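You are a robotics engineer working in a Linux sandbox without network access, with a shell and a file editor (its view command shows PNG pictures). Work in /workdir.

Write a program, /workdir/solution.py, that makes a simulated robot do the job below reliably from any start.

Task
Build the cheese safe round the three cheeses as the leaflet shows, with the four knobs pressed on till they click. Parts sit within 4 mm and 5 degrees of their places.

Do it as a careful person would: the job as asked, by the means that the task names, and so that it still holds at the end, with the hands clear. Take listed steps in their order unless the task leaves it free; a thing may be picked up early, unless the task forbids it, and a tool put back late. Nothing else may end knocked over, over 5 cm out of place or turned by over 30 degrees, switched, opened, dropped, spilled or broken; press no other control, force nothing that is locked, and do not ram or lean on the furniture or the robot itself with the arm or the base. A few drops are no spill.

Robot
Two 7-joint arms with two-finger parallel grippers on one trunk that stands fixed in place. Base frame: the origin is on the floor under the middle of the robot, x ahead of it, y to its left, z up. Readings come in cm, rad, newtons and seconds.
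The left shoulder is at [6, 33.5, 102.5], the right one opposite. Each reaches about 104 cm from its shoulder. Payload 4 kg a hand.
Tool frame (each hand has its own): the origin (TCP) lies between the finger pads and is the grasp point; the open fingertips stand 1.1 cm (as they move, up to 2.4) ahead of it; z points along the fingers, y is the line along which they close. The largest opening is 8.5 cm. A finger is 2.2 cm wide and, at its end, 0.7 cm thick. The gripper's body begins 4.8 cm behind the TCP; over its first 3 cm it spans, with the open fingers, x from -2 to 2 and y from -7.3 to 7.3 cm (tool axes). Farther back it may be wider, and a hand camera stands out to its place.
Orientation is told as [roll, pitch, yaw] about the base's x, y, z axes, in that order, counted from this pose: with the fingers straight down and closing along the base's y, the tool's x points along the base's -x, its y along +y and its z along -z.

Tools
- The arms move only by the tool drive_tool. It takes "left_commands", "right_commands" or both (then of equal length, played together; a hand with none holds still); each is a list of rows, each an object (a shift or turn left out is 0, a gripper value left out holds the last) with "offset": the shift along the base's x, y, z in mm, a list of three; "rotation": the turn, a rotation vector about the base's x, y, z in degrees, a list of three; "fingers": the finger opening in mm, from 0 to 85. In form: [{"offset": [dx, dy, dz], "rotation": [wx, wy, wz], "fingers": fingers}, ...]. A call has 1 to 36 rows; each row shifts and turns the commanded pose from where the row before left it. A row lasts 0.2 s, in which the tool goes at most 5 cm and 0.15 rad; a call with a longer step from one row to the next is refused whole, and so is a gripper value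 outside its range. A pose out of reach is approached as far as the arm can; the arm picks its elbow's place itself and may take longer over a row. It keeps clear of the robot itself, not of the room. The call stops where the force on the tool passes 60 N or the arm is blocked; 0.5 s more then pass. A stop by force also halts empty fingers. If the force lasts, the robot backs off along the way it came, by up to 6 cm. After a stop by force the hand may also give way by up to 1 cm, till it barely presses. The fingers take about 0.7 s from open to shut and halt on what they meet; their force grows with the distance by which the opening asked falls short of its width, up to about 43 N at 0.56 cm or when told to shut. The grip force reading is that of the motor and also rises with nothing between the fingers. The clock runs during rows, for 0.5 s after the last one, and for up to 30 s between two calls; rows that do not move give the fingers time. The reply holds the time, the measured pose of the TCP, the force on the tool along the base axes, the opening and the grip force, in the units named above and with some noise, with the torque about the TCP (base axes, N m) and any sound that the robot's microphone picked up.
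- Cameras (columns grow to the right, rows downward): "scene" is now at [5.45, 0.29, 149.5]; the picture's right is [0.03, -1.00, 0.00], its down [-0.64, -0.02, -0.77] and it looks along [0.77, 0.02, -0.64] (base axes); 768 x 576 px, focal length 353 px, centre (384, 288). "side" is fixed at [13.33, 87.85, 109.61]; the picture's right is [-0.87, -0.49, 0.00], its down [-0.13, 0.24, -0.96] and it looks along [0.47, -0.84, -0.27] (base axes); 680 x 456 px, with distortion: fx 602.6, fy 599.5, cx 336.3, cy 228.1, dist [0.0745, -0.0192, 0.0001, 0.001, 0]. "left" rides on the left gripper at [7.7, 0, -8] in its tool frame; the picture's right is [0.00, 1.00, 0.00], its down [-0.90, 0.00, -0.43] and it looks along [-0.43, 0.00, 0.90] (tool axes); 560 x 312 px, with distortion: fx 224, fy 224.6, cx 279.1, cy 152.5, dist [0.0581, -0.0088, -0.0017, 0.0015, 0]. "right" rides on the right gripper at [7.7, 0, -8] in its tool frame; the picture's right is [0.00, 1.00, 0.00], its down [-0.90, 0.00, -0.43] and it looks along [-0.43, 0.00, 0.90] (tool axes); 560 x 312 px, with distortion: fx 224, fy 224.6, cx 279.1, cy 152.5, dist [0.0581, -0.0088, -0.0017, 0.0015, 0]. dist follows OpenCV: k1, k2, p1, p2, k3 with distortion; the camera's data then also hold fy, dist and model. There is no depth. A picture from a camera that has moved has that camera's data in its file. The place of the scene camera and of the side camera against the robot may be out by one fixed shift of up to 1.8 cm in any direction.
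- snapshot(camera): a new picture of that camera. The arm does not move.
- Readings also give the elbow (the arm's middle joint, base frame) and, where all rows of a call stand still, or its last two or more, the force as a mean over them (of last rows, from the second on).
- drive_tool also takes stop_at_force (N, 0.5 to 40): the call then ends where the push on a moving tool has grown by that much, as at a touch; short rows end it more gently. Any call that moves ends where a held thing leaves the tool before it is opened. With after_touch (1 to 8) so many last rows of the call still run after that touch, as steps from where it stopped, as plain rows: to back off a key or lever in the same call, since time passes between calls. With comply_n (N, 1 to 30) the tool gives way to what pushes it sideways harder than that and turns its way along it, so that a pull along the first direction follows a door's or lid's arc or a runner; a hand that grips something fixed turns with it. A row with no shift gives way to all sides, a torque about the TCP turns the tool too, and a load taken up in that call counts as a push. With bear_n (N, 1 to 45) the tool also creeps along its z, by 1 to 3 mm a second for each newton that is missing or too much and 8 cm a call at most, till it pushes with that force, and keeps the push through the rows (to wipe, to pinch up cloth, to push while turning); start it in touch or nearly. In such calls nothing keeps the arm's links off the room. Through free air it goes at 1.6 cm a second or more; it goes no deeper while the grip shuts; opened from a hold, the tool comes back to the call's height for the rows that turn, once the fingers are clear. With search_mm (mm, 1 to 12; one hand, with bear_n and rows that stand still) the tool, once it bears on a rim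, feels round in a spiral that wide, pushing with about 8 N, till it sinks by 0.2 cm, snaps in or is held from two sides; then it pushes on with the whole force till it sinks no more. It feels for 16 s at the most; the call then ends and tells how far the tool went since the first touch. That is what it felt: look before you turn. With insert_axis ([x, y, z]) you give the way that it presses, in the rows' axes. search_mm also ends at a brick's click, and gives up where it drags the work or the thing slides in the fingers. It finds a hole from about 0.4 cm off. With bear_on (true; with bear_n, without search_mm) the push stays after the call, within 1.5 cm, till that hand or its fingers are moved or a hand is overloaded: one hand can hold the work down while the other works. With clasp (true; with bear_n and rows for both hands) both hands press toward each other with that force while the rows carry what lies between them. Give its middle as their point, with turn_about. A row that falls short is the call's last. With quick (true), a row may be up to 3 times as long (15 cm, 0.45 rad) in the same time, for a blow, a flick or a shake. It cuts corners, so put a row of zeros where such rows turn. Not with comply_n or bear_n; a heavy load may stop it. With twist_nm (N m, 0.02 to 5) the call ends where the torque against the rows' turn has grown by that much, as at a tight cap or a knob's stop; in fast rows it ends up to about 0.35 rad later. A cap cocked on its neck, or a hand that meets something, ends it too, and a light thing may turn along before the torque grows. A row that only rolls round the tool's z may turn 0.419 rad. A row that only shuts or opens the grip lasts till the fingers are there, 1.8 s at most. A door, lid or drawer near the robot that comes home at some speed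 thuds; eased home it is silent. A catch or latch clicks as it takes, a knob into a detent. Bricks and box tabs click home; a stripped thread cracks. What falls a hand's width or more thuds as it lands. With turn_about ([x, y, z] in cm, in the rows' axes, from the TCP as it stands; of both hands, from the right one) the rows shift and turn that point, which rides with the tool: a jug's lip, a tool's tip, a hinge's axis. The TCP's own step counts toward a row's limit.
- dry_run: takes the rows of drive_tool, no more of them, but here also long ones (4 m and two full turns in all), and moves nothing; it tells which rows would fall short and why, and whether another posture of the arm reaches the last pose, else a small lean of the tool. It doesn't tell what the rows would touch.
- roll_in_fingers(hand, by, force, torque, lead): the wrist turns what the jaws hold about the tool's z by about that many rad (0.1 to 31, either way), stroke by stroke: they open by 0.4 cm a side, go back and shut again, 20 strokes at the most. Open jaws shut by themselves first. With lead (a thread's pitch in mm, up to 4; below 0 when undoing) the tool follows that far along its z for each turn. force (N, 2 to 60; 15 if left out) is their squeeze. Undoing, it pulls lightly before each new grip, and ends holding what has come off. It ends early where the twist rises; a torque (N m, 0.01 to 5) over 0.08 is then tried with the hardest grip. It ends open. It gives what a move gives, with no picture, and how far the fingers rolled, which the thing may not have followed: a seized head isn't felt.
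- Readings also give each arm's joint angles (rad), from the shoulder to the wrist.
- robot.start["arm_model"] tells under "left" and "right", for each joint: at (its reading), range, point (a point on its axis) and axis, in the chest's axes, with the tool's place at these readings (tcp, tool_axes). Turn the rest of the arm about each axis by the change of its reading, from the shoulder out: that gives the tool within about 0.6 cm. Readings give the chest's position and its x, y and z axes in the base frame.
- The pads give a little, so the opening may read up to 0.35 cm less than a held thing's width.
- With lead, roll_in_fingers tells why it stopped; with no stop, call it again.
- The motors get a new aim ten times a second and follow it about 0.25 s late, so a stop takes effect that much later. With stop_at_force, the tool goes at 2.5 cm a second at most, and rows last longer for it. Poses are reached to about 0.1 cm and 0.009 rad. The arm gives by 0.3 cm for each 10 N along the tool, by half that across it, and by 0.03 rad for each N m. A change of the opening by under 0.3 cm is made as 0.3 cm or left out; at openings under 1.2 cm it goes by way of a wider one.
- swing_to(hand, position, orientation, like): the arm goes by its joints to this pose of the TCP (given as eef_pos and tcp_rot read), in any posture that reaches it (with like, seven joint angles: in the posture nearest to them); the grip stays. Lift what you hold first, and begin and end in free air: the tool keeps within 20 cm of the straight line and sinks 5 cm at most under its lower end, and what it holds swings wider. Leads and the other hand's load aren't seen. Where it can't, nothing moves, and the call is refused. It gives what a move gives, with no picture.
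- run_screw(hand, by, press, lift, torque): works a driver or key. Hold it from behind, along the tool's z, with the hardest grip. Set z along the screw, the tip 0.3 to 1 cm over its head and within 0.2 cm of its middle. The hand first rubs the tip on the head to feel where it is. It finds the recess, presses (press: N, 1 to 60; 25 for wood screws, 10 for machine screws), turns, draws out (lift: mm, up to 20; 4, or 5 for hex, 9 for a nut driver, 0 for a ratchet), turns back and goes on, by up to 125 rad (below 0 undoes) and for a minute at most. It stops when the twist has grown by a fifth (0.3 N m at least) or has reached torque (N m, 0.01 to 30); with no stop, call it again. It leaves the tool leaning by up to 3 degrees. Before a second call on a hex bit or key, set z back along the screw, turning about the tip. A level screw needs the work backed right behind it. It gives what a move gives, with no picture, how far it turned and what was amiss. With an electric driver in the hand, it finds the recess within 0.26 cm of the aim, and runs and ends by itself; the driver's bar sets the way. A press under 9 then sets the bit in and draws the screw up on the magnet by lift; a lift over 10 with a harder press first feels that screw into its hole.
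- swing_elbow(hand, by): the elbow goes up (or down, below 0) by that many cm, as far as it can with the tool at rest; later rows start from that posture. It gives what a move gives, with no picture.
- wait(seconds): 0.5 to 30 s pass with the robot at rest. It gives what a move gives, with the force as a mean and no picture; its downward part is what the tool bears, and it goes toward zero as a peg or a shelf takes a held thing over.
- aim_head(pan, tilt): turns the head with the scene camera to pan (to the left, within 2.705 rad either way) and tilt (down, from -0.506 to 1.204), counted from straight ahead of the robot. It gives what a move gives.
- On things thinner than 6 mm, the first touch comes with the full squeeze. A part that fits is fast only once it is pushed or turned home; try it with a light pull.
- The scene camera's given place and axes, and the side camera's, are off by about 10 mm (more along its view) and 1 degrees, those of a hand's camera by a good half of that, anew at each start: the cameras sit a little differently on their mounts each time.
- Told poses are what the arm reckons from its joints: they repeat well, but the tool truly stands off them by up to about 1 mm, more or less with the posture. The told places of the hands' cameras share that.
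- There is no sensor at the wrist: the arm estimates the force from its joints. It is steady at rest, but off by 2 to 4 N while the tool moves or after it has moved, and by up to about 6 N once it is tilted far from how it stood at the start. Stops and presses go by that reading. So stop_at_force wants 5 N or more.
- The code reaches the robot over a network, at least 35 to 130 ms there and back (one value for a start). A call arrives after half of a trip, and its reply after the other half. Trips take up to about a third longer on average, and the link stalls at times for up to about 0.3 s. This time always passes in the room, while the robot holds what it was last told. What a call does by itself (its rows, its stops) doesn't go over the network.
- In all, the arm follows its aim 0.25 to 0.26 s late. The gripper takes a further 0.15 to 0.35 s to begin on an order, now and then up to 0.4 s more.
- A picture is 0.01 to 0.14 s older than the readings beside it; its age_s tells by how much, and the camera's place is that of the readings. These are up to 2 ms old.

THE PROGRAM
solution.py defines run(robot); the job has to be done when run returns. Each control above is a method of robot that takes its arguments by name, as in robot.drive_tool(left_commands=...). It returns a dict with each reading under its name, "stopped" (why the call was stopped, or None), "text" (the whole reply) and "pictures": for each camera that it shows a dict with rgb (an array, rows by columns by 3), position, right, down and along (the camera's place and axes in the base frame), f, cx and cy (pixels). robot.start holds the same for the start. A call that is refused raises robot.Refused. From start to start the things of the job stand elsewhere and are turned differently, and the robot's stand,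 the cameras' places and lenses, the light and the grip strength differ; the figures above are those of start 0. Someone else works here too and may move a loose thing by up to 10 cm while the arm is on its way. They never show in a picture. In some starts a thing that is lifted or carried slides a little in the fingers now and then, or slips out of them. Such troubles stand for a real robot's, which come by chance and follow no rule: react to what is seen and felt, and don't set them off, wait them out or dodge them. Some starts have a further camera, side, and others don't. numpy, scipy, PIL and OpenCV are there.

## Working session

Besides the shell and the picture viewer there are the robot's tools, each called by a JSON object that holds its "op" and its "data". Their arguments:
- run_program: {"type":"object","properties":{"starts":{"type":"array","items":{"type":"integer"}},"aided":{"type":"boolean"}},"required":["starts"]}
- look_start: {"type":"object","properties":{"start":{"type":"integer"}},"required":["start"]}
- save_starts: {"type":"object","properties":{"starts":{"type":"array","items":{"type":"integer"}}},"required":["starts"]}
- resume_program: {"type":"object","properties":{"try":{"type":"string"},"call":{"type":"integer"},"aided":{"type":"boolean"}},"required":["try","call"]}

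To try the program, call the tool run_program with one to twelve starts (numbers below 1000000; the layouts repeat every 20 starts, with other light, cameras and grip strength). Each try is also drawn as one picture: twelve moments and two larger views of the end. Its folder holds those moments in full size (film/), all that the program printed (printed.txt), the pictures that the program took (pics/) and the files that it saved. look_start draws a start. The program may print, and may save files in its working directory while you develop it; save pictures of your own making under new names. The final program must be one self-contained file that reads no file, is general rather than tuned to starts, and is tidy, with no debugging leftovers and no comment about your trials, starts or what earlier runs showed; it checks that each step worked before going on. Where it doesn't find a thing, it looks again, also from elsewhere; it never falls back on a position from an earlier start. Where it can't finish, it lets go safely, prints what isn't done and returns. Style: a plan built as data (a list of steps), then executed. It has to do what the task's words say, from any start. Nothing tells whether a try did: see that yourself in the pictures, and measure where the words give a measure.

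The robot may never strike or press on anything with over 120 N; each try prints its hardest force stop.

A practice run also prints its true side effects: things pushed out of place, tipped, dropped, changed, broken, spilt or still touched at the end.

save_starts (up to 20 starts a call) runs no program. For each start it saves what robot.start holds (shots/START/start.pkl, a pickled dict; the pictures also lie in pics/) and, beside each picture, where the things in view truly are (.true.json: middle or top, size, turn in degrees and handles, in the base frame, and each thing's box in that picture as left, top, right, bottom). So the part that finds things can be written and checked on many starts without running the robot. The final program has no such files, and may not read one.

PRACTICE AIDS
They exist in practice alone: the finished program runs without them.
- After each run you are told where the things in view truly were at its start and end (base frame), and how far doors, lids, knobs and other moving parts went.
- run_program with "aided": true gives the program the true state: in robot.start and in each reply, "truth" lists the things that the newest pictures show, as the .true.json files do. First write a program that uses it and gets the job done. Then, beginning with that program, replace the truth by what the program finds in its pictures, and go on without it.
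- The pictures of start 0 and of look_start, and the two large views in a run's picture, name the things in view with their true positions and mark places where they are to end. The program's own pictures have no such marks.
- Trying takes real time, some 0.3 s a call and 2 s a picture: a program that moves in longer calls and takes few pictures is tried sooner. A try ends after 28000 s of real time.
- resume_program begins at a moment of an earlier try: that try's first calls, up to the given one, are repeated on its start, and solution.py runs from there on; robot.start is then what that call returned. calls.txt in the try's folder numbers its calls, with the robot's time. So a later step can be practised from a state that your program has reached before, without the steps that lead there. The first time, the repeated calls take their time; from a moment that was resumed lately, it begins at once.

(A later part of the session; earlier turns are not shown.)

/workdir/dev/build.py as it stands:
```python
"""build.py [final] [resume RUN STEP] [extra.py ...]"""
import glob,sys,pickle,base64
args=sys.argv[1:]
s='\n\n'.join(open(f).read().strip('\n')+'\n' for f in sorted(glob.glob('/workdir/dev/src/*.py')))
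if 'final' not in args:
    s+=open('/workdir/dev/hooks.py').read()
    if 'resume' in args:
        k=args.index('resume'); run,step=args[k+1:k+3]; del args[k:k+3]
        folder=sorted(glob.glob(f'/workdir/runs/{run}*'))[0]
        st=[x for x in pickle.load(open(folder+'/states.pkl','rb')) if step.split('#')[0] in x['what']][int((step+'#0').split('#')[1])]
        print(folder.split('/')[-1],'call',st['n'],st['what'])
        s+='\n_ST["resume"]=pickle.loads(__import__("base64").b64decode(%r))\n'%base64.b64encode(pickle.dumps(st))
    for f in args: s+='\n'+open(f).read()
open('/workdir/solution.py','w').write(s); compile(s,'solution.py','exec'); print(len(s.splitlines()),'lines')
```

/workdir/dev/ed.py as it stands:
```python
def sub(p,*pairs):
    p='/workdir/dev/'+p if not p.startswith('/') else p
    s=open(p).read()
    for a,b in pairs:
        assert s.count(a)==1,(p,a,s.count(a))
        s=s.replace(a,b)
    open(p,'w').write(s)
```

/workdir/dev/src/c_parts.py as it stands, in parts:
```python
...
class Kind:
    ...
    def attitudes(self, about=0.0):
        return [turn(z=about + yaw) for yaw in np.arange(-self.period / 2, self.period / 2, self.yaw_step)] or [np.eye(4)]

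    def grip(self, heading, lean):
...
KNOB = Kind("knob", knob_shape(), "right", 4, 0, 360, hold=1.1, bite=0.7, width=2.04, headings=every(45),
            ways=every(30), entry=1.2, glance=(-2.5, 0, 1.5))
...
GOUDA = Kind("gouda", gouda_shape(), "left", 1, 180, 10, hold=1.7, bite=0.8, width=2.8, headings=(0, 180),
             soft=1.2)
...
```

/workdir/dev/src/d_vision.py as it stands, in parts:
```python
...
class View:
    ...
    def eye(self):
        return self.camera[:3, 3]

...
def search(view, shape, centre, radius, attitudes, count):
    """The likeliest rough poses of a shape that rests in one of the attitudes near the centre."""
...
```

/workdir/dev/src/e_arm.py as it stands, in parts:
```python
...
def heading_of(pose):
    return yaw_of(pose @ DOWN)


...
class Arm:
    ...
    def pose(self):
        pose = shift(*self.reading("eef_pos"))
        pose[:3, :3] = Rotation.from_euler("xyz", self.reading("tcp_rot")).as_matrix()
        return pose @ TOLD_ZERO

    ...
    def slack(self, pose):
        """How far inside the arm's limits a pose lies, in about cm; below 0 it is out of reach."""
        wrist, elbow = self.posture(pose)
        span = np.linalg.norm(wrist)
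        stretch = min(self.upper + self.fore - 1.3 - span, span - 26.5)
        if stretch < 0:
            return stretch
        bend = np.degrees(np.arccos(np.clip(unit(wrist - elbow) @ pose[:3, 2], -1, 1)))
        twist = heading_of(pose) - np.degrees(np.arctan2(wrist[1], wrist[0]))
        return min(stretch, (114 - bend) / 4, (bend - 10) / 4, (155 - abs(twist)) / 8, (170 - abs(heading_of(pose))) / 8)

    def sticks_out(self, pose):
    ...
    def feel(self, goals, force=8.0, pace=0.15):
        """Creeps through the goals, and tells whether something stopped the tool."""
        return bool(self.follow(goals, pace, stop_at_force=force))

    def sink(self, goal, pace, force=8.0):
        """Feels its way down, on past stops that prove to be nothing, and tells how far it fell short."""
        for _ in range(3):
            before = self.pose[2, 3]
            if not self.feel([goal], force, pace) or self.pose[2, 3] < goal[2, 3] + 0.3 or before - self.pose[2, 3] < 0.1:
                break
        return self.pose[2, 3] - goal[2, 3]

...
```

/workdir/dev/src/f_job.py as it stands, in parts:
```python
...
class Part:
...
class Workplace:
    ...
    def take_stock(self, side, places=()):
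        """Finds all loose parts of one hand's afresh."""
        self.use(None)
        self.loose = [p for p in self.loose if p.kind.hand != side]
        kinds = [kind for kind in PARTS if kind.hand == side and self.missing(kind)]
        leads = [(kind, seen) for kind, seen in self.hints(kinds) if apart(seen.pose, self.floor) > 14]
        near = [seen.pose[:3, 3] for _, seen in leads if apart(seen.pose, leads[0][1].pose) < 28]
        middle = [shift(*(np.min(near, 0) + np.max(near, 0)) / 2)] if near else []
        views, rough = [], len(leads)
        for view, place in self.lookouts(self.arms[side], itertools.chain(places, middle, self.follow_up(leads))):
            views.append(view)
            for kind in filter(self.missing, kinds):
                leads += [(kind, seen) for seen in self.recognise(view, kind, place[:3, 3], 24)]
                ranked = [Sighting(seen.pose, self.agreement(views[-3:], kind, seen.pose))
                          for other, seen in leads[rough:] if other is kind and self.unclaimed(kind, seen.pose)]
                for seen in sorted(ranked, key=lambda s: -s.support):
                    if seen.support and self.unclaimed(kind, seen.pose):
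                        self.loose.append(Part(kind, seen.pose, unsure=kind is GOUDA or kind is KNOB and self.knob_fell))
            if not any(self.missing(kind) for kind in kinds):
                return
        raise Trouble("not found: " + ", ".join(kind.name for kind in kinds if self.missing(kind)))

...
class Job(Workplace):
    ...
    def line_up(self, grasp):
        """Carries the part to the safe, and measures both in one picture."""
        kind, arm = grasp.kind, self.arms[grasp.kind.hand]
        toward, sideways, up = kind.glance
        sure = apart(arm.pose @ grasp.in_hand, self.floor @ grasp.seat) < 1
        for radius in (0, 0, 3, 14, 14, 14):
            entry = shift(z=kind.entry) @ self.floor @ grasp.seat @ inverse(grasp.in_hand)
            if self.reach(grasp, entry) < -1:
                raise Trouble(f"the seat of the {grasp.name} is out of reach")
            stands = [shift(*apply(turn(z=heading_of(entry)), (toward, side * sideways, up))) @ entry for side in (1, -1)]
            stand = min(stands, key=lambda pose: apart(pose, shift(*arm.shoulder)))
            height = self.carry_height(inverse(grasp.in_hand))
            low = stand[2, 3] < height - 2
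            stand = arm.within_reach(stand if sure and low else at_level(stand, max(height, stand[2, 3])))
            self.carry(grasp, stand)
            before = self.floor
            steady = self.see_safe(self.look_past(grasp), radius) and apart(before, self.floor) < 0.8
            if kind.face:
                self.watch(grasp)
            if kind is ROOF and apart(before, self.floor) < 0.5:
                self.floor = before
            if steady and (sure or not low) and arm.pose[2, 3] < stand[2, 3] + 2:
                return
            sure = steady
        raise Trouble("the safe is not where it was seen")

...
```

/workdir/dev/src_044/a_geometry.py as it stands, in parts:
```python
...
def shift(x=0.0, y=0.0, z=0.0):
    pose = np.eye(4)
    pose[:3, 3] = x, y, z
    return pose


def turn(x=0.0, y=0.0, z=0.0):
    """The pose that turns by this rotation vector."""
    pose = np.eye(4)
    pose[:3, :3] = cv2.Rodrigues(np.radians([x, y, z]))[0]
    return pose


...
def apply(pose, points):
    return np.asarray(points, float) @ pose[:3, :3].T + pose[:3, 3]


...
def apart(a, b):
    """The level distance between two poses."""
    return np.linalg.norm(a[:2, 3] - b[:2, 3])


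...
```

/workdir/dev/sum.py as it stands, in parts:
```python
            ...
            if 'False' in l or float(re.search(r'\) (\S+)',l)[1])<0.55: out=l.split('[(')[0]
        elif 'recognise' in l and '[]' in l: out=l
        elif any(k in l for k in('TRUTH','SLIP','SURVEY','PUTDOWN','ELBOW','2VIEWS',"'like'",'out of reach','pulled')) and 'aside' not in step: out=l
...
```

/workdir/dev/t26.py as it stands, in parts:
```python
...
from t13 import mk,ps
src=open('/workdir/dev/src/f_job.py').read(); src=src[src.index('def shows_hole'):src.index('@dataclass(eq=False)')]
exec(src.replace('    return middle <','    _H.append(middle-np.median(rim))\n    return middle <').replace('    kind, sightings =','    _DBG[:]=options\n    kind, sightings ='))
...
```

View /workdir/runs/048_start117/film.png

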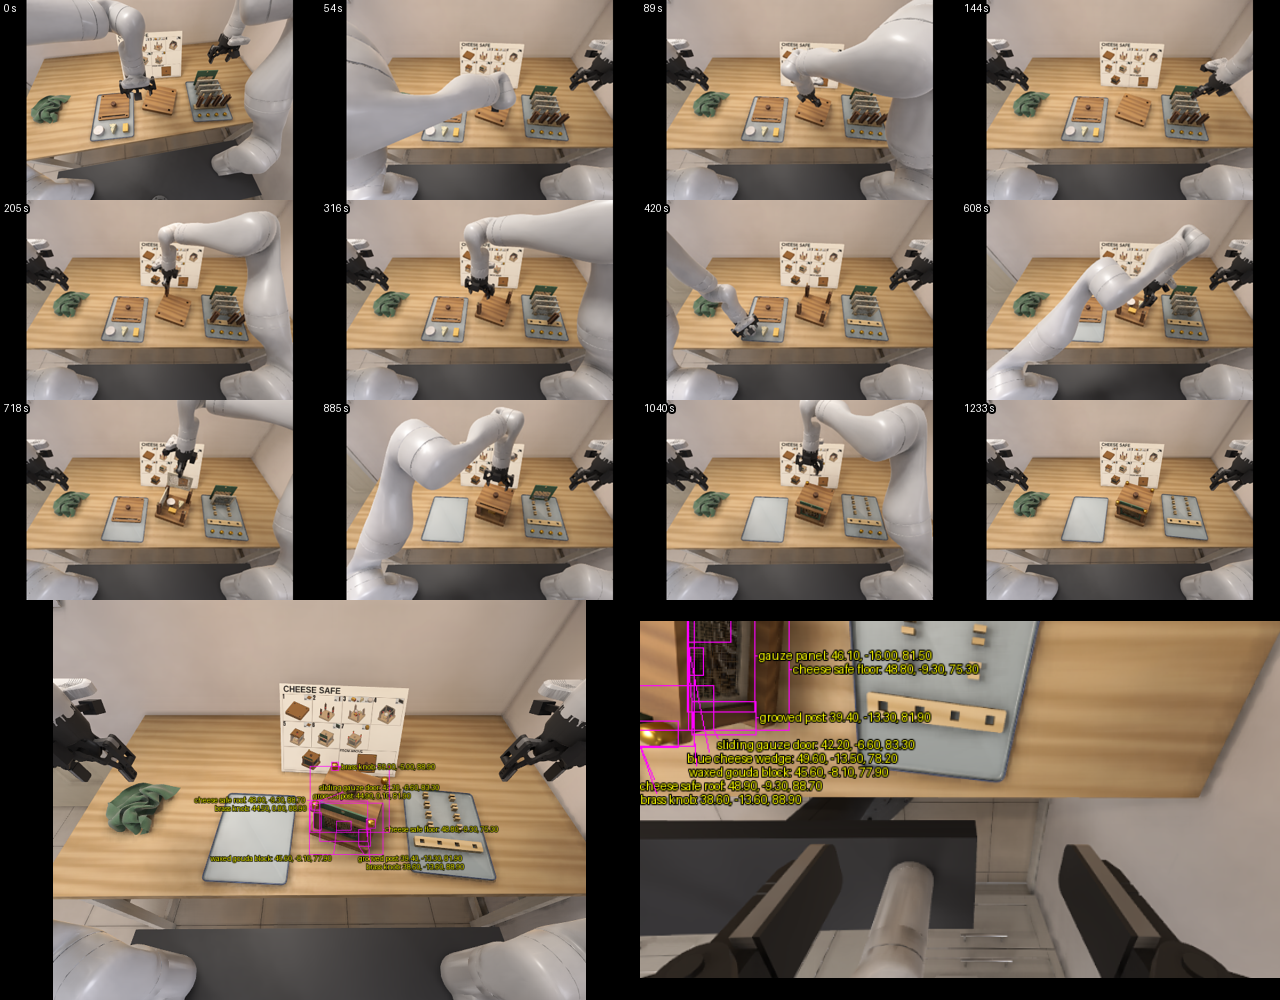

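```bash
cd /workdir/dev; python3 - <<'EOF'
from ed import sub
sub('src/c_parts.py',
('''        return [turn(z=about + yaw) for yaw in np.arange(-self.period / 2, self.period / 2, self.yaw_step)] or [np.eye(4)]
''','''        yaws = np.arange(-self.period / 2, self.period / 2, self.yaw_step)
        return [turn(z=about + yaw) for yaw in yaws] or [np.eye(4)]
'''))
sub('src/e_arm.py',
('''        twist = heading_of(pose) - np.degrees(np.arctan2(wrist[1], wrist[0]))
        return min(stretch, (114 - bend) / 4, (bend - 10) / 4, (155 - abs(twist)) / 8, (170 - abs(heading_of(pose))) / 8)
''','''        heading = heading_of(pose)
        twist = heading - np.degrees(np.arctan2(wrist[1], wrist[0]))
        return min(stretch, (114 - bend) / 4, (bend - 10) / 4, (155 - abs(twist)) / 8, (170 - abs(heading)) / 8)
'''),
('''            if not self.feel([goal], force, pace) or self.pose[2, 3] < goal[2, 3] + 0.3 or before - self.pose[2, 3] < 0.1:
''','''            stopped = self.feel([goal], force, pace)
            if not stopped or self.pose[2, 3] < goal[2, 3] + 0.3 or before - self.pose[2, 3] < 0.1:
'''))
sub('src/f_job.py',
('''                        self.loose.append(Part(kind, seen.pose, unsure=kind is GOUDA or kind is KNOB and self.knob_fell))
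''','''                        unsure = kind is GOUDA or kind is KNOB and self.knob_fell
                        self.loose.append(Part(kind, seen.pose, unsure=unsure))
'''),
('''            stands = [shift(*apply(turn(z=heading_of(entry)), (toward, side * sideways, up))) @ entry for side in (1, -1)]
            stand = min(stands, key=lambda pose: apart(pose, shift(*arm.shoulder)))
''','''            ways = apply(turn(z=heading_of(entry)), [(toward, sideways, up), (toward, -sideways, up)])
            stand = min((shift(*way) @ entry for way in ways), key=lambda pose: apart(pose, shift(*arm.shoulder)))
'''))
sub('sum.py',("""        elif 'recognise' in l and '[]' in l: out=l""","""        elif 'WAX' in l:
            ch.append('wax%s/%s'%(l.split()[3],l.split()[5]))
            if 'None' in l: out=l
        elif "'snap'" in l: ch.append('snap'+re.search(r'F \\[.*, (\\S+)\\]',l)[1])
        elif 'recognise' in l and '[]' in l: out=l"""))
EOF
python3 build.py; python3 sum.py 048_start11 140; cp -r src src_049
```

```text
2064 lines
## 048_start116 ['elbows 40.0 44.0 calls 844 real 843'] swings 1 snaps 4
   bring the floor within reach |  pulled 7.0 (56.07 -0.16 74.00 y-2.8 t0.0)
   right panel |  p85 inspect [0.02 -0.56 0.04 | 0.0 0.0 -0.3] 0.92
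   cheeses -0.00,-0.00,-0.0(3) -0.04,-0.01,-0.0(1) wax8.4/0.62 0.01,0.07,-0.4(3) wax14.3/0.73 snap16.0 snap16.2 snap16.1 snap14.7
## 048_start117 ['elbows 41.62 46.6 calls 882 real 907'] swings 3 snaps 4
   find the posts, panels, door and knobs |  p16 recognise door []
   find the posts, panels, door and knobs |  p17 recognise door []
   gouda block |  p53 WAX px 0.6 tone -0.07 None []
   check the blue cheese wedge |  p62 inspect NONE 0.00 0.00 0.00 0.00 0.00
   cheeses 0.01,0.08,-0.0(8) -0.08,-0.13,0.3(1) wax0.6/-0.07 wax13.0/1.00 0.02,-0.04,0.1(3) wax12.4/0.44 snap18.4 snap15.1 snap16.2 snap20.7
```

{"op": "run_program", "data": {"starts": [120,121,122,123,124,126,127,128,129,130,131,132]}}

```text
start 120: the program ran to its end; ended at 1292 s after 906 calls; force stops 0; side effects: none; picture: runs/049_start120/film.png
truly, at the start (base frame, cm): cheese safe floor middle [67.4, 3.0, 75.3], turned -104.0 degrees; grooved post middle [58.7, -20.6, 81.4], turned -92.0 degrees; grooved post middle [58.5, -25.8, 81.4], turned -2.0 degrees; grooved post middle [58.3, -31.0, 81.4], turned -92.0 degrees; grooved post middle [58.2, -36.2, 81.4], turned -2.0 degrees; gauze panel middle [64.5, -28.6, 79.3], turned -92.0 degrees; gauze panel middle [68.5, -28.7, 79.3], turned -92.0 degrees; gauze panel middle [72.5, -28.8, 79.3], turned -92.0 degrees; sliding gauze door middle [76.8, -29.0, 81.1], turned -92.0 degrees; small camembert middle [57.2, 48.2, 75.7], turned -12.0 degrees; blue cheese wedge middle [55.6, 40.5, 76.0], turned -12.0 degrees; waxed gouda block middle [54.2, 33.8, 75.7], turned -12.0 degrees; cheese safe roof middle [71.1, 37.8, 76.5], turned -102.0 degrees; brass knob middle [52.5, -20.4, 75.4], turned -92.0 degrees; brass knob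 middle [52.3, -25.6, 75.4], turned -92.0 degrees; brass knob middle [52.1, -30.8, 75.4], turned -92.0 degrees
truly, at the end (base frame, cm): cheese safe floor middle [57.7, 5.6, 75.3], turned -104.0 degrees; grooved post middle [62.9, -3.2, 81.9], turned -104.0 degrees; grooved post middle [66.5, 10.8, 81.9], turned -14.0 degrees; grooved post middle [52.6, 14.3, 81.9], turned 76.0 degrees; grooved post middle [49.0, 0.4, 81.9], turned 166.0 degrees; gauze panel middle [59.5, 12.6, 81.5], turned -14.0 degrees; gauze panel middle [64.7, 3.9, 81.5], turned -104.0 degrees; gauze panel middle [56.0, -1.3, 81.5], turned -14.0 degrees; sliding gauze door middle [50.8, 7.4, 83.3], turned -104.0 degrees; small camembert middle [60.7, 7.7, 77.9], turned -25.0 degrees; blue cheese wedge middle [59.1, 1.6, 78.2], turned -14.0 degrees; waxed gouda block middle [54.4, 6.3, 77.9], turned -104.0 degrees; cheese safe roof middle [57.8, 5.6, 88.7], turned -104.0 degrees; brass knob middle [67.2, 11.2, 88.9], turned -166.0 degrees; brass knob middle [63.4, -3.9, 88.9], turned -106.0 degrees; brass knob middle [52.1, 15.1, 88.9], turned -16.0 degrees
The cheese safe is built.

start 121: the program ran to its end; ended at 1222 s after 890 calls; force stops 0; side effects: none; picture: runs/049_start121/film.png
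truly, at the start (base frame, cm): cheese safe floor middle [53.8, 2.2, 75.3], turned -65.0 degrees; grooved post middle [44.3, -24.8, 81.4], turned -91.0 degrees; grooved post middle [44.3, -30.0, 81.4], turned -1.0 degrees; grooved post middle [44.2, -35.2, 81.4], turned -91.0 degrees; grooved post middle [44.2, -40.4, 81.4], turned -1.0 degrees; gauze panel middle [50.3, -32.7, 79.3], turned -91.0 degrees; gauze panel middle [54.3, -32.7, 79.3], turned -91.0 degrees; gauze panel middle [58.3, -32.7, 79.3], turned -91.0 degrees; sliding gauze door middle [62.6, -32.8, 81.1], turned -91.0 degrees; small camembert middle [42.5, 41.6, 75.7], turned -4.0 degrees; blue cheese wedge middle [42.0, 33.8, 76.0], turned -4.0 degrees; waxed gouda block middle [41.5, 26.9, 75.7], turned -4.0 degrees; cheese safe roof middle [57.7, 33.2, 76.5], turned -94.0 degrees; brass knob middle [38.1, -24.8, 75.4], turned -91.0 degrees; brass knob middle [38.1, -30.0, 75.4], turned -91.0 degrees; brass knob middle [38.0, -35.2, 75.4], turned -91.0 degrees
truly, at the end (base frame, cm): cheese safe floor middle [52.6, 1.6, 75.3], turned -65.0 degrees; grooved post middle [56.0, 11.2, 81.9], turned 25.0 degrees; grooved post middle [62.1, -1.8, 81.9], turned -65.0 degrees; grooved post middle [49.1, -8.0, 81.9], turned -155.0 degrees; grooved post middle [43.0, 5.1, 81.9], turned 115.0 degrees; gauze panel middle [49.5, 8.2, 81.5], turned -155.0 degrees; gauze panel middle [59.1, 4.7, 81.5], turned -65.0 degrees; gauze panel middle [55.6, -4.9, 81.5], turned -155.0 degrees; sliding gauze door middle [46.1, -1.5, 83.3], turned -65.0 degrees; small camembert middle [53.6, 5.1, 77.9], turned -9.0 degrees; blue cheese wedge middle [56.2, -0.5, 78.2], turned 25.0 degrees; waxed gouda block middle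 [49.4, 0.1, 77.9], turned -65.0 degrees; cheese safe roof middle [52.6, 1.6, 88.7], turned -65.0 degrees; brass knob middle [56.3, 12.0, 88.9], turned -126.0 degrees; brass knob middle [62.9, -2.1, 88.9], turned -111.0 degrees; brass knob middle [48.8, -8.8, 88.9], turned -156.0 degrees
The cheese safe is built.

start 122: the program ran to its end; ended at 1092 s after 692 calls; force stops 0; side effects: none; picture: runs/049_start122/film.png
truly, at the start (base frame, cm): cheese safe floor middle [62.1, 5.4, 75.3], turned -89.0 degrees; grooved post middle [55.3, -21.0, 81.4], turned -90.0 degrees; grooved post middle [55.3, -26.2, 81.4], turned 0.0 degrees; grooved post middle [55.2, -31.4, 81.4], turned -90.0 degrees; grooved post middle [55.2, -36.6, 81.4], turned 0.0 degrees; gauze panel middle [61.3, -28.8, 79.3], turned -90.0 degrees; gauze panel middle [65.3, -28.8, 79.3], turned -90.0 degrees; gauze panel middle [69.3, -28.9, 79.3], turned -90.0 degrees; sliding gauze door middle [73.6, -28.9, 81.1], turned -90.0 degrees; small camembert middle [48.8, 42.6, 75.7], turned 15.0 degrees; blue cheese wedge middle [50.8, 35.1, 76.0], turned 15.0 degrees; waxed gouda block middle [52.5, 28.4, 75.7], turned 15.0 degrees; cheese safe roof middle [65.8, 39.5, 76.5], turned -75.0 degrees; brass knob middle [49.1, -21.0, 75.4], turned -90.0 degrees; brass knob middle [49.0, -26.2, 75.4], turned -90.0 degrees; brass knob middle [49.0, -31.4, 75.4], turned -90.0 degrees
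truly, at the end (base frame, cm): cheese safe floor middle [52.5, 5.2, 75.3], turned -89.0 degrees; grooved post middle [59.6, 12.6, 81.9], turned 0.0 degrees; grooved post middle [45.2, 12.3, 81.9], turned 92.0 degrees; grooved post middle [59.9, -1.8, 81.9], turned -89.0 degrees; grooved post middle [45.5, -2.1, 81.9], turned -179.0 degrees; gauze panel middle [52.4, 12.5, 81.5], turned -179.0 degrees; gauze panel middle [59.7, 5.4, 81.5], turned -89.0 degrees; gauze panel middle [64.5, -28.8, 76.4], turned -90.0 degrees; sliding gauze door middle [73.7, -28.9, 81.1], turned -90.0 degrees; small camembert middle [55.0, 8.1, 77.9], turned 16.0 degrees; blue cheese wedge middle [55.0, 1.8, 78.2], turned 1.0 degrees; waxed gouda block middle [49.2, 5.1, 77.9], turned -89.0 degrees; cheese safe roof middle [65.8, 39.5, 76.5], turned -75.0 degrees; brass knob middle [49.1, -21.0, 75.4], turned -90.0 degrees; brass knob middle [49.1, -26.2, 75.4], turned -90.0 degrees; brass knob middle [49.1, -31.4, 75.4], turned -90.0 degrees
Stopped: there is no way to take the right panel to its place. Not done: slide in the right panel; put on the roof; slide in the door; press on the back left knob; press on the back right knob; press on the front left knob; press on the front right knob; take the hands clear

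start 123: the program ran to its end; ended at 1144 s after 861 calls; force stops 0; side effects: none; picture: runs/049_start123/film.png
truly, at the start (base frame, cm): cheese safe floor middle [52.3, -6.6, 75.3], turned -86.0 degrees; grooved post middle [44.6, -28.3, 81.4], turned -79.0 degrees; grooved post middle [45.6, -33.4, 81.4], turned 11.0 degrees; grooved post middle [46.5, -38.6, 81.4], turned -79.0 degrees; grooved post middle [47.5, -43.7, 81.4], turned 11.0 degrees; gauze panel middle [52.0, -34.9, 79.3], turned -79.0 degrees; gauze panel middle [56.0, -34.1, 79.3], turned -79.0 degrees; gauze panel middle [59.9, -33.4, 79.3], turned -79.0 degrees; sliding gauze door middle [64.1, -32.6, 81.1], turned -79.0 degrees; small camembert middle [40.4, 35.5, 75.7], turned -7.0 degrees; blue cheese wedge middle [39.5, 27.7, 76.0], turned -7.0 degrees; waxed gouda block middle [38.7, 20.9, 75.7], turned -7.0 degrees; cheese safe roof middle [55.1, 26.4, 76.5], turned -97.0 degrees; brass knob middle [38.5, -29.5, 75.4], turned -79.0 degrees; brass knob middle [39.5, -34.6, 75.4], turned -79.0 degrees; brass knob middle [40.4, -39.7, 75.4], turned -79.0 degrees
truly, at the end (base frame, cm): cheese safe floor middle [52.3, -6.6, 75.3], turned -86.0 degrees; grooved post middle [60.0, -13.3, 81.9], turned -85.0 degrees; grooved post middle [58.9, 1.1, 81.9], turned 5.0 degrees; grooved post middle [45.7, -14.3, 81.9], turned -176.0 degrees; grooved post middle [44.6, 0.0, 81.9], turned 94.0 degrees; gauze panel middle [59.4, -6.1, 81.5], turned -86.0 degrees; gauze panel middle [51.8, 0.5, 81.5], turned 4.0 degrees; gauze panel middle [52.8, -13.9, 81.5], turned 4.0 degrees; sliding gauze door middle [45.2, -7.1, 83.3], turned -86.0 degrees; small camembert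 middle [54.4, -3.7, 77.9], turned -2.0 degrees; blue cheese wedge middle [54.8, -9.8, 78.2], turned 5.0 degrees; waxed gouda block middle [48.9, -6.9, 77.9], turned -85.0 degrees; cheese safe roof middle [52.3, -6.6, 88.7], turned -86.0 degrees; brass knob middle [59.5, 1.7, 88.9], turned -75.0 degrees; brass knob middle [60.6, -13.8, 88.9], turned -74.0 degrees; brass knob middle [43.9, 0.6, 88.9], turned -131.0 degrees
The cheese safe is built.

start 124: the program ran to its end; ended at 1163 s after 849 calls; force stops 0; side effects: none; picture: runs/049_start124/film.png
truly, at the start (base frame, cm): cheese safe floor middle [68.9, -6.2, 75.3], turned -88.0 degrees; grooved post middle [59.1, -27.3, 81.4], turned -97.0 degrees; grooved post middle [58.5, -32.5, 81.4], turned -7.0 degrees; grooved post middle [57.9, -37.6, 81.4], turned -97.0 degrees; grooved post middle [57.3, -42.8, 81.4], turned -7.0 degrees; gauze panel middle [64.2, -35.8, 79.3], turned -97.0 degrees; gauze panel middle [68.2, -36.2, 79.3], turned -97.0 degrees; gauze panel middle [72.2, -36.7, 79.3], turned -97.0 degrees; sliding gauze door middle [76.4, -37.2, 81.1], turned -97.0 degrees; small camembert middle [58.0, 35.5, 75.7], turned -19.0 degrees; blue cheese wedge middle [55.5, 28.1, 76.0], turned -19.0 degrees; waxed gouda block middle [53.3, 21.5, 75.7], turned -19.0 degrees; cheese safe roof middle [70.5, 23.5, 76.5], turned -109.0 degrees; brass knob middle [52.9, -26.6, 75.4], turned -97.0 degrees; brass knob middle [52.3, -31.8, 75.4], turned -97.0 degrees; brass knob middle [51.7, -36.9, 75.4], turned -97.0 degrees
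truly, at the end (base frame, cm): cheese safe floor middle [60.0, -6.3, 75.3], turned -89.0 degrees; grooved post middle [67.0, 1.0, 81.9], turned 1.0 degrees; grooved post middle [52.6, 0.8, 81.9], turned 91.0 degrees; grooved post middle [67.3, -13.4, 81.9], turned -89.0 degrees; grooved post middle [52.9, -13.6, 81.9], turned -179.0 degrees; gauze panel middle [59.8, 0.9, 81.5], turned -179.0 degrees; gauze panel middle [67.2, -6.2, 81.5], turned -89.0 degrees; gauze panel middle [60.1, -13.5, 81.5], turned -179.0 degrees; sliding gauze door middle [52.7, -6.4, 83.3], turned -89.0 degrees; small camembert middle [62.4, -3.4, 77.9], turned -18.0 degrees; blue cheese wedge middle [62.4, -9.6, 78.2], turned 1.0 degrees; waxed gouda block middle [56.6, -6.4, 77.9], turned -89.0 degrees; cheese safe roof middle [60.0, -6.3, 88.7], turned -89.0 degrees; brass knob middle [67.6, 1.7, 88.9], turned -96.0 degrees; brass knob middle [52.0, 1.4, 88.9], turned -156.0 degrees; brass knob middle [67.9, -13.9, 88.9], turned -96.0 degrees
The cheese safe is built.

start 126: the program ran to its end; ended at 1187 s after 891 calls; force stops 0; side effects: none; picture: runs/049_start126/film.png
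truly, at the start (base frame, cm): cheese safe floor middle [52.8, -7.8, 75.3], turned -82.0 degrees; grooved post middle [44.0, -37.8, 81.4], turned -72.0 degrees; grooved post middle [45.6, -42.8, 81.4], turned 18.0 degrees; grooved post middle [47.2, -47.7, 81.4], turned -72.0 degrees; grooved post middle [48.8, -52.7, 81.4], turned 18.0 degrees; gauze panel middle [52.2, -43.4, 79.3], turned -72.0 degrees; gauze panel middle [56.0, -42.2, 79.3], turned -72.0 degrees; gauze panel middle [59.8, -40.9, 79.3], turned -72.0 degrees; sliding gauze door middle [63.9, -39.6, 81.1], turned -72.0 degrees; small camembert middle [41.9, 27.9, 75.7], turned -3.0 degrees; blue cheese wedge middle [41.5, 20.1, 76.0], turned -3.0 degrees; waxed gouda block middle [41.1, 13.2, 75.7], turned -3.0 degrees; cheese safe roof middle [57.2, 19.7, 76.5], turned -93.0 degrees; brass knob middle [38.1, -39.7, 75.4], turned -72.0 degrees; brass knob middle [39.7, -44.7, 75.4], turned -72.0 degrees; brass knob middle [41.3, -49.6, 75.4], turned -72.0 degrees
truly, at the end (base frame, cm): cheese safe floor middle [52.8, -7.8, 75.3], turned -82.0 degrees; grooved post middle [60.9, -14.0, 81.9], turned -82.0 degrees; grooved post middle [59.0, 0.3, 81.9], turned 8.0 degrees; grooved post middle [46.6, -15.9, 81.9], turned -171.0 degrees; grooved post middle [44.7, -1.6, 81.9], turned 98.0 degrees; gauze panel middle [59.9, -6.8, 81.5], turned -82.0 degrees; gauze panel middle [51.8, -0.6, 81.5], turned 7.0 degrees; gauze panel middle [53.8, -14.9, 81.5], turned 8.0 degrees; sliding gauze door middle [45.6, -8.8, 83.3], turned -82.0 degrees; small camembert middle [54.8, -4.7, 77.9], turned 4.0 degrees; blue cheese wedge middle [55.6, -10.9, 78.2], turned 8.0 degrees; waxed gouda block middle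 [49.4, -8.4, 77.9], turned -82.0 degrees; cheese safe roof middle [52.8, -7.8, 88.7], turned -82.0 degrees; brass knob middle [59.5, 1.0, 88.9], turned -64.0 degrees; brass knob middle [61.6, -14.5, 88.9], turned -62.0 degrees; brass knob middle [44.0, -1.1, 88.9], turned -125.0 degrees
The cheese safe is built.

start 127: the program ran to its end; ended at 1218 s after 897 calls; force stops 0; side effects: none; picture: runs/049_start127/film.png
truly, at the start (base frame, cm): cheese safe floor middle [58.5, -4.9, 75.3], turned -105.0 degrees; grooved post middle [48.0, -31.1, 81.4], turned -68.0 degrees; grooved post middle [50.0, -35.9, 81.4], turned 22.0 degrees; grooved post middle [51.9, -40.8, 81.4], turned -68.0 degrees; grooved post middle [53.8, -45.6, 81.4], turned 22.0 degrees; gauze panel middle [56.6, -36.1, 79.3], turned -68.0 degrees; gauze panel middle [60.3, -34.6, 79.3], turned -68.0 degrees; gauze panel middle [64.0, -33.1, 79.3], turned -68.0 degrees; sliding gauze door middle [68.0, -31.6, 81.1], turned -68.0 degrees; small camembert middle [44.0, 33.3, 75.7], turned 4.0 degrees; blue cheese wedge middle [44.5, 25.6, 76.0], turned 4.0 degrees; waxed gouda block middle [45.0, 18.7, 75.7], turned 4.0 degrees; cheese safe roof middle [60.2, 27.0, 76.5], turned -86.0 degrees; brass knob middle [42.3, -33.4, 75.4], turned -68.0 degrees; brass knob middle [44.2, -38.2, 75.4], turned -68.0 degrees; brass knob middle [46.1, -43.1, 75.4], turned -68.0 degrees
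truly, at the end (base frame, cm): cheese safe floor middle [58.6, -4.9, 75.3], turned -105.0 degrees; grooved post middle [67.4, 0.2, 81.9], turned -15.0 degrees; grooved post middle [53.5, 3.9, 81.9], turned 75.0 degrees; grooved post middle [63.7, -13.7, 81.9], turned -105.0 degrees; grooved post middle [49.8, -10.0, 81.9], turned 165.0 degrees; gauze panel middle [65.5, -6.8, 81.5], turned -105.0 degrees; gauze panel middle [60.5, 2.0, 81.5], turned -15.0 degrees; gauze panel middle [56.8, -11.8, 81.5], turned -15.0 degrees; sliding gauze door middle [51.7, -3.1, 83.3], turned -105.0 degrees; small camembert middle [61.7, -2.8, 77.9], turned 17.0 degrees; blue cheese wedge middle [60.0, -8.9, 78.2], turned -15.0 degrees; waxed gouda block middle [55.3, -4.1, 77.9], turned -107.0 degrees; cheese safe roof middle [58.6, -4.9, 88.7], turned -105.0 degrees; brass knob middle [49.0, -10.4, 88.9], turned -52.0 degrees; brass knob middle [68.2, 0.6, 88.9], turned -83.0 degrees; brass knob middle [64.1, -14.4, 88.9], turned -53.0 degrees
The cheese safe is built.

start 128: the program ran to its end; ended at 1168 s after 855 calls; force stops 0; side effects: none; picture: runs/049_start128/film.png
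truly, at the start (base frame, cm): cheese safe floor middle [57.3, 4.9, 75.3], turned -84.0 degrees; grooved post middle [50.8, -19.8, 81.4], turned -101.0 degrees; grooved post middle [49.8, -24.9, 81.4], turned -11.0 degrees; grooved post middle [48.8, -30.0, 81.4], turned -101.0 degrees; grooved post middle [47.7, -35.1, 81.4], turned -11.0 degrees; gauze panel middle [55.2, -28.6, 79.3], turned -101.0 degrees; gauze panel middle [59.2, -29.4, 79.3], turned -101.0 degrees; gauze panel middle [63.1, -30.2, 79.3], turned -101.0 degrees; sliding gauze door middle [67.3, -31.0, 81.1], turned -101.0 degrees; small camembert middle [49.1, 44.5, 75.7], turned -15.0 degrees; blue cheese wedge middle [47.0, 37.0, 76.0], turned -15.0 degrees; waxed gouda block middle [45.3, 30.3, 75.7], turned -15.0 degrees; cheese safe roof middle [62.4, 33.4, 76.5], turned -105.0 degrees; brass knob middle [44.7, -18.6, 75.4], turned -101.0 degrees; brass knob middle [43.7, -23.7, 75.4], turned -101.0 degrees; brass knob middle [42.7, -28.8, 75.4], turned -101.0 degrees
truly, at the end (base frame, cm): cheese safe floor middle [54.2, 4.6, 75.3], turned -84.0 degrees; grooved post middle [60.6, 12.5, 81.9], turned 6.0 degrees; grooved post middle [46.3, 11.0, 81.9], turned 96.0 degrees; grooved post middle [62.1, -1.8, 81.9], turned -83.0 degrees; grooved post middle [47.8, -3.3, 81.9], turned -174.0 degrees; gauze panel middle [53.4, 11.8, 81.5], turned -174.0 degrees; gauze panel middle [61.4, 5.4, 81.5], turned -84.0 degrees; gauze panel middle [54.9, -2.6, 81.5], turned -174.0 degrees; sliding gauze door middle [47.0, 3.8, 83.3], turned -84.0 degrees; small camembert middle [56.3, 7.6, 77.9], turned -9.0 degrees; blue cheese wedge middle [56.9, 1.4, 78.2], turned 6.0 degrees; waxed gouda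 block middle [50.8, 4.2, 77.9], turned -84.0 degrees; cheese safe roof middle [54.2, 4.6, 88.7], turned -84.0 degrees; brass knob middle [61.1, 13.2, 88.9], turned 171.0 degrees; brass knob middle [62.8, -2.3, 88.9], turned -96.0 degrees; brass knob middle [45.6, 11.5, 88.9], turned -155.0 degrees
The cheese safe is built.

start 129: the program ran to its end; ended at 1219 s after 902 calls; force stops 0; side effects: none; picture: runs/049_start129/film.png
truly, at the start (base frame, cm): cheese safe floor middle [53.9, -5.0, 75.3], turned -91.0 degrees; grooved post middle [45.0, -29.6, 81.4], turned -97.0 degrees; grooved post middle [44.4, -34.7, 81.4], turned -7.0 degrees; grooved post middle [43.8, -39.9, 81.4], turned -97.0 degrees; grooved post middle [43.2, -45.1, 81.4], turned -7.0 degrees; gauze panel middle [50.2, -38.0, 79.3], turned -97.0 degrees; gauze panel middle [54.1, -38.5, 79.3], turned -97.0 degrees; gauze panel middle [58.1, -39.0, 79.3], turned -97.0 degrees; sliding gauze door middle [62.4, -39.5, 81.1], turned -97.0 degrees; small camembert middle [42.2, 36.2, 75.7], turned -10.0 degrees; blue cheese wedge middle [40.8, 28.5, 76.0], turned -10.0 degrees; waxed gouda block middle [39.6, 21.7, 75.7], turned -10.0 degrees; cheese safe roof middle [56.4, 26.2, 76.5], turned -100.0 degrees; brass knob middle [38.9, -28.8, 75.4], turned -97.0 degrees; brass knob middle [38.3, -34.0, 75.4], turned -97.0 degrees; brass knob middle [37.7, -39.2, 75.4], turned -97.0 degrees
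truly, at the end (base frame, cm): cheese safe floor middle [53.9, -5.0, 75.3], turned -91.0 degrees; grooved post middle [61.3, 2.0, 82.0], turned -2.0 degrees; grooved post middle [46.9, 2.4, 81.9], turned 89.0 degrees; grooved post middle [60.9, -12.4, 81.9], turned -91.0 degrees; grooved post middle [46.4, -12.1, 82.0], turned 179.0 degrees; gauze panel middle [54.1, 2.1, 81.5], turned 178.0 degrees; gauze panel middle [61.2, -5.3, 81.5], turned -92.0 degrees; gauze panel middle [53.6, -12.3, 81.5], turned 179.0 degrees; sliding gauze door middle [46.7, -4.8, 83.3], turned -92.0 degrees; small camembert middle [56.4, -2.3, 77.9], turned -11.0 degrees; blue cheese wedge middle [56.1, -8.5, 78.2], turned -1.0 degrees; waxed gouda block middle [50.5, -5.0, 77.9], turned -91.0 degrees; cheese safe roof middle [53.9, -5.0, 88.7], turned -92.0 degrees; brass knob middle [61.9, 2.6, 88.9], turned -99.0 degrees; brass knob middle [61.5, -13.0, 88.9], turned -99.0 degrees; brass knob middle [46.3, 3.0, 88.9], turned -159.0 degrees
The cheese safe is built.

start 130: the program ran to its end; ended at 1206 s after 911 calls; force stops 0; side effects: none; picture: runs/049_start130/film.png
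truly, at the start (base frame, cm): cheese safe floor middle [53.7, 5.8, 75.3], turned -88.0 degrees; grooved post middle [44.5, -18.0, 81.4], turned -95.0 degrees; grooved post middle [44.0, -23.1, 81.4], turned -5.0 degrees; grooved post middle [43.5, -28.3, 81.4], turned -95.0 degrees; grooved post middle [43.1, -33.5, 81.4], turned -5.0 degrees; gauze panel middle [49.8, -26.3, 79.3], turned -95.0 degrees; gauze panel middle [53.8, -26.6, 79.3], turned -95.0 degrees; gauze panel middle [57.8, -27.0, 79.3], turned -95.0 degrees; sliding gauze door middle [62.1, -27.4, 81.1], turned -95.0 degrees; small camembert middle [39.0, 45.3, 75.7], turned 0.0 degrees; blue cheese wedge middle [39.0, 37.5, 76.0], turned 0.0 degrees; waxed gouda block middle [39.0, 30.6, 75.7], turned 0.0 degrees; cheese safe roof middle [54.7, 38.0, 76.5], turned -90.0 degrees; brass knob middle [38.3, -17.4, 75.4], turned -95.0 degrees; brass knob middle [37.8, -22.6, 75.4], turned -95.0 degrees; brass knob middle [37.4, -27.8, 75.4], turned -95.0 degrees
truly, at the end (base frame, cm): cheese safe floor middle [53.7, 5.7, 75.3], turned -88.0 degrees; grooved post middle [60.7, 13.2, 81.9], turned 1.0 degrees; grooved post middle [46.3, 12.7, 81.9], turned 91.0 degrees; grooved post middle [61.1, -1.3, 81.9], turned -88.0 degrees; grooved post middle [46.7, -1.6, 81.9], turned -179.0 degrees; gauze panel middle [53.5, 12.9, 81.5], turned -178.0 degrees; gauze panel middle [60.9, 6.0, 81.5], turned -88.0 degrees; gauze panel middle [54.0, -1.5, 81.5], turned -178.0 degrees; sliding gauze door middle [46.5, 5.5, 83.3], turned -88.0 degrees; small camembert middle [56.1, 8.6, 77.9], turned 2.0 degrees; blue cheese wedge middle [56.1, 2.4, 78.2], turned 2.0 degrees; waxed gouda block middle [50.3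, 5.6, 77.9], turned -89.0 degrees; cheese safe roof middle [53.7, 5.8, 88.7], turned -88.0 degrees; brass knob middle [61.3, 13.8, 88.9], turned -154.0 degrees; brass knob middle [61.7, -1.8, 88.9], turned -93.0 degrees; brass knob middle [45.7, 13.3, 88.9], turned -155.0 degrees
The cheese safe is built.

start 131: the program ran to its end; ended at 1185 s after 867 calls; force stops 0; side effects: none; picture: runs/049_start131/film.png
truly, at the start (base frame, cm): cheese safe floor middle [53.2, 5.3, 75.3], turned -82.0 degrees; grooved post middle [43.8, -21.0, 81.4], turned -78.0 degrees; grooved post middle [44.9, -26.1, 81.4], turned 12.0 degrees; grooved post middle [46.0, -31.2, 81.4], turned -78.0 degrees; grooved post middle [47.0, -36.3, 81.4], turned 12.0 degrees; gauze panel middle [51.4, -27.4, 79.3], turned -78.0 degrees; gauze panel middle [55.3, -26.6, 79.3], turned -78.0 degrees; gauze panel middle [59.2, -25.8, 79.3], turned -78.0 degrees; sliding gauze door middle [63.4, -24.9, 81.1], turned -78.0 degrees; small camembert middle [41.0, 44.0, 75.7], turned 1.0 degrees; blue cheese wedge middle [41.1, 36.2, 76.0], turned 1.0 degrees; waxed gouda block middle [41.2, 29.3, 75.7], turned 1.0 degrees; cheese safe roof middle [56.8, 36.9, 76.5], turned -89.0 degrees; brass knob middle [37.8, -22.3, 75.4], turned -78.0 degrees; brass knob middle [38.8, -27.3, 75.4], turned -78.0 degrees; brass knob middle [39.9, -32.4, 75.4], turned -78.0 degrees
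truly, at the end (base frame, cm): cheese safe floor middle [53.3, 5.3, 75.3], turned -82.0 degrees; grooved post middle [59.5, 13.4, 82.0], turned 8.0 degrees; grooved post middle [45.2, 11.4, 81.9], turned 98.0 degrees; grooved post middle [61.4, -0.9, 81.9], turned -82.0 degrees; grooved post middle [47.1, -2.9, 82.0], turned -173.0 degrees; gauze panel middle [60.4, 6.3, 81.5], turned -82.0 degrees; gauze panel middle [52.3, 12.4, 81.5], turned 8.0 degrees; gauze panel middle [54.4, -1.9, 81.5], turned 9.0 degrees; sliding gauze door middle [46.2, 4.2, 83.3], turned -82.0 degrees; small camembert middle [55.2, 8.4, 77.9], turned 9.0 degrees; blue cheese wedge middle [56.1, 2.2, 78.2], turned 8.0 degrees; waxed gouda block middle [49.9, 4.7, 77.9], turned -82.0 degrees; cheese safe roof middle [53.3, 5.3, 88.7], turned -82.0 degrees; brass knob middle [62.1, -1.4, 88.9], turned -69.0 degrees; brass knob middle [44.5, 11.9, 88.9], turned -128.0 degrees; brass knob middle [46.6, -3.6, 88.9], turned -9.0 degrees
The cheese safe is built.

start 132: the program ran to its end; ended at 1250 s after 869 calls; force stops 0; side effects: none; picture: runs/049_start132/film.png
truly, at the start (base frame, cm): cheese safe floor middle [54.1, 5.4, 75.3], turned -97.0 degrees; grooved post middle [47.1, -16.1, 81.4], turned -102.0 degrees; grooved post middle [46.0, -21.2, 81.4], turned -12.0 degrees; grooved post middle [44.9, -26.3, 81.4], turned -102.0 degrees; grooved post middle [43.8, -31.3, 81.4], turned -12.0 degrees; gauze panel middle [51.4, -25.0, 79.3], turned -102.0 degrees; gauze panel middle [55.3, -25.9, 79.3], turned -102.0 degrees; gauze panel middle [59.2, -26.7, 79.3], turned -102.0 degrees; sliding gauze door middle [63.4, -27.6, 81.1], turned -102.0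 degrees; small camembert middle [39.7, 43.1, 75.7], turned -4.0 degrees; blue cheese wedge middle [39.1, 35.3, 76.0], turned -4.0 degrees; waxed gouda block middle [38.6, 28.4, 75.7], turned -4.0 degrees; cheese safe roof middle [54.8, 34.6, 76.5], turned -94.0 degrees; brass knob middle [41.0, -14.8, 75.4], turned -102.0 degrees; brass knob middle [39.9, -19.9, 75.4], turned -102.0 degrees; brass knob middle [38.8, -25.0, 75.4], turned -102.0 degrees
truly, at the end (base frame, cm): cheese safe floor middle [54.1, 5.4, 75.3], turned -97.0 degrees; grooved post middle [60.4, -2.6, 81.9], turned -95.0 degrees; grooved post middle [62.1, 11.7, 81.9], turned -7.0 degrees; grooved post middle [46.1, -0.9, 81.9], turned 173.0 degrees; grooved post middle [47.8, 13.4, 81.9], turned 83.0 degrees; gauze panel middle [54.9, 12.6, 81.5], turned 173.0 degrees; gauze panel middle [61.2, 4.6, 81.5], turned -97.0 degrees; gauze panel middle [53.2, -1.8, 81.5], turned 173.0 degrees; sliding gauze door middle [46.9, 6.3, 83.3], turned -97.0 degrees; small camembert middle [56.8, 7.9, 77.9], turned -11.0 degrees; blue cheese wedge middle [56.0, 1.7, 78.2], turned -7.0 degrees; waxed gouda block middle [50.7, 5.8, 77.9], turned -97.0 degrees; cheese safe roof middle [54.0, 5.4, 88.7], turned -97.0 degrees; brass knob middle [62.8, 12.2, 88.9], turned -168.0 degrees; brass knob middle [60.9, -3.3, 88.9], turned -109.0 degrees; brass knob middle [47.3, 14.1, 88.9], turned -170.0 degrees
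The cheese safe is built.
```

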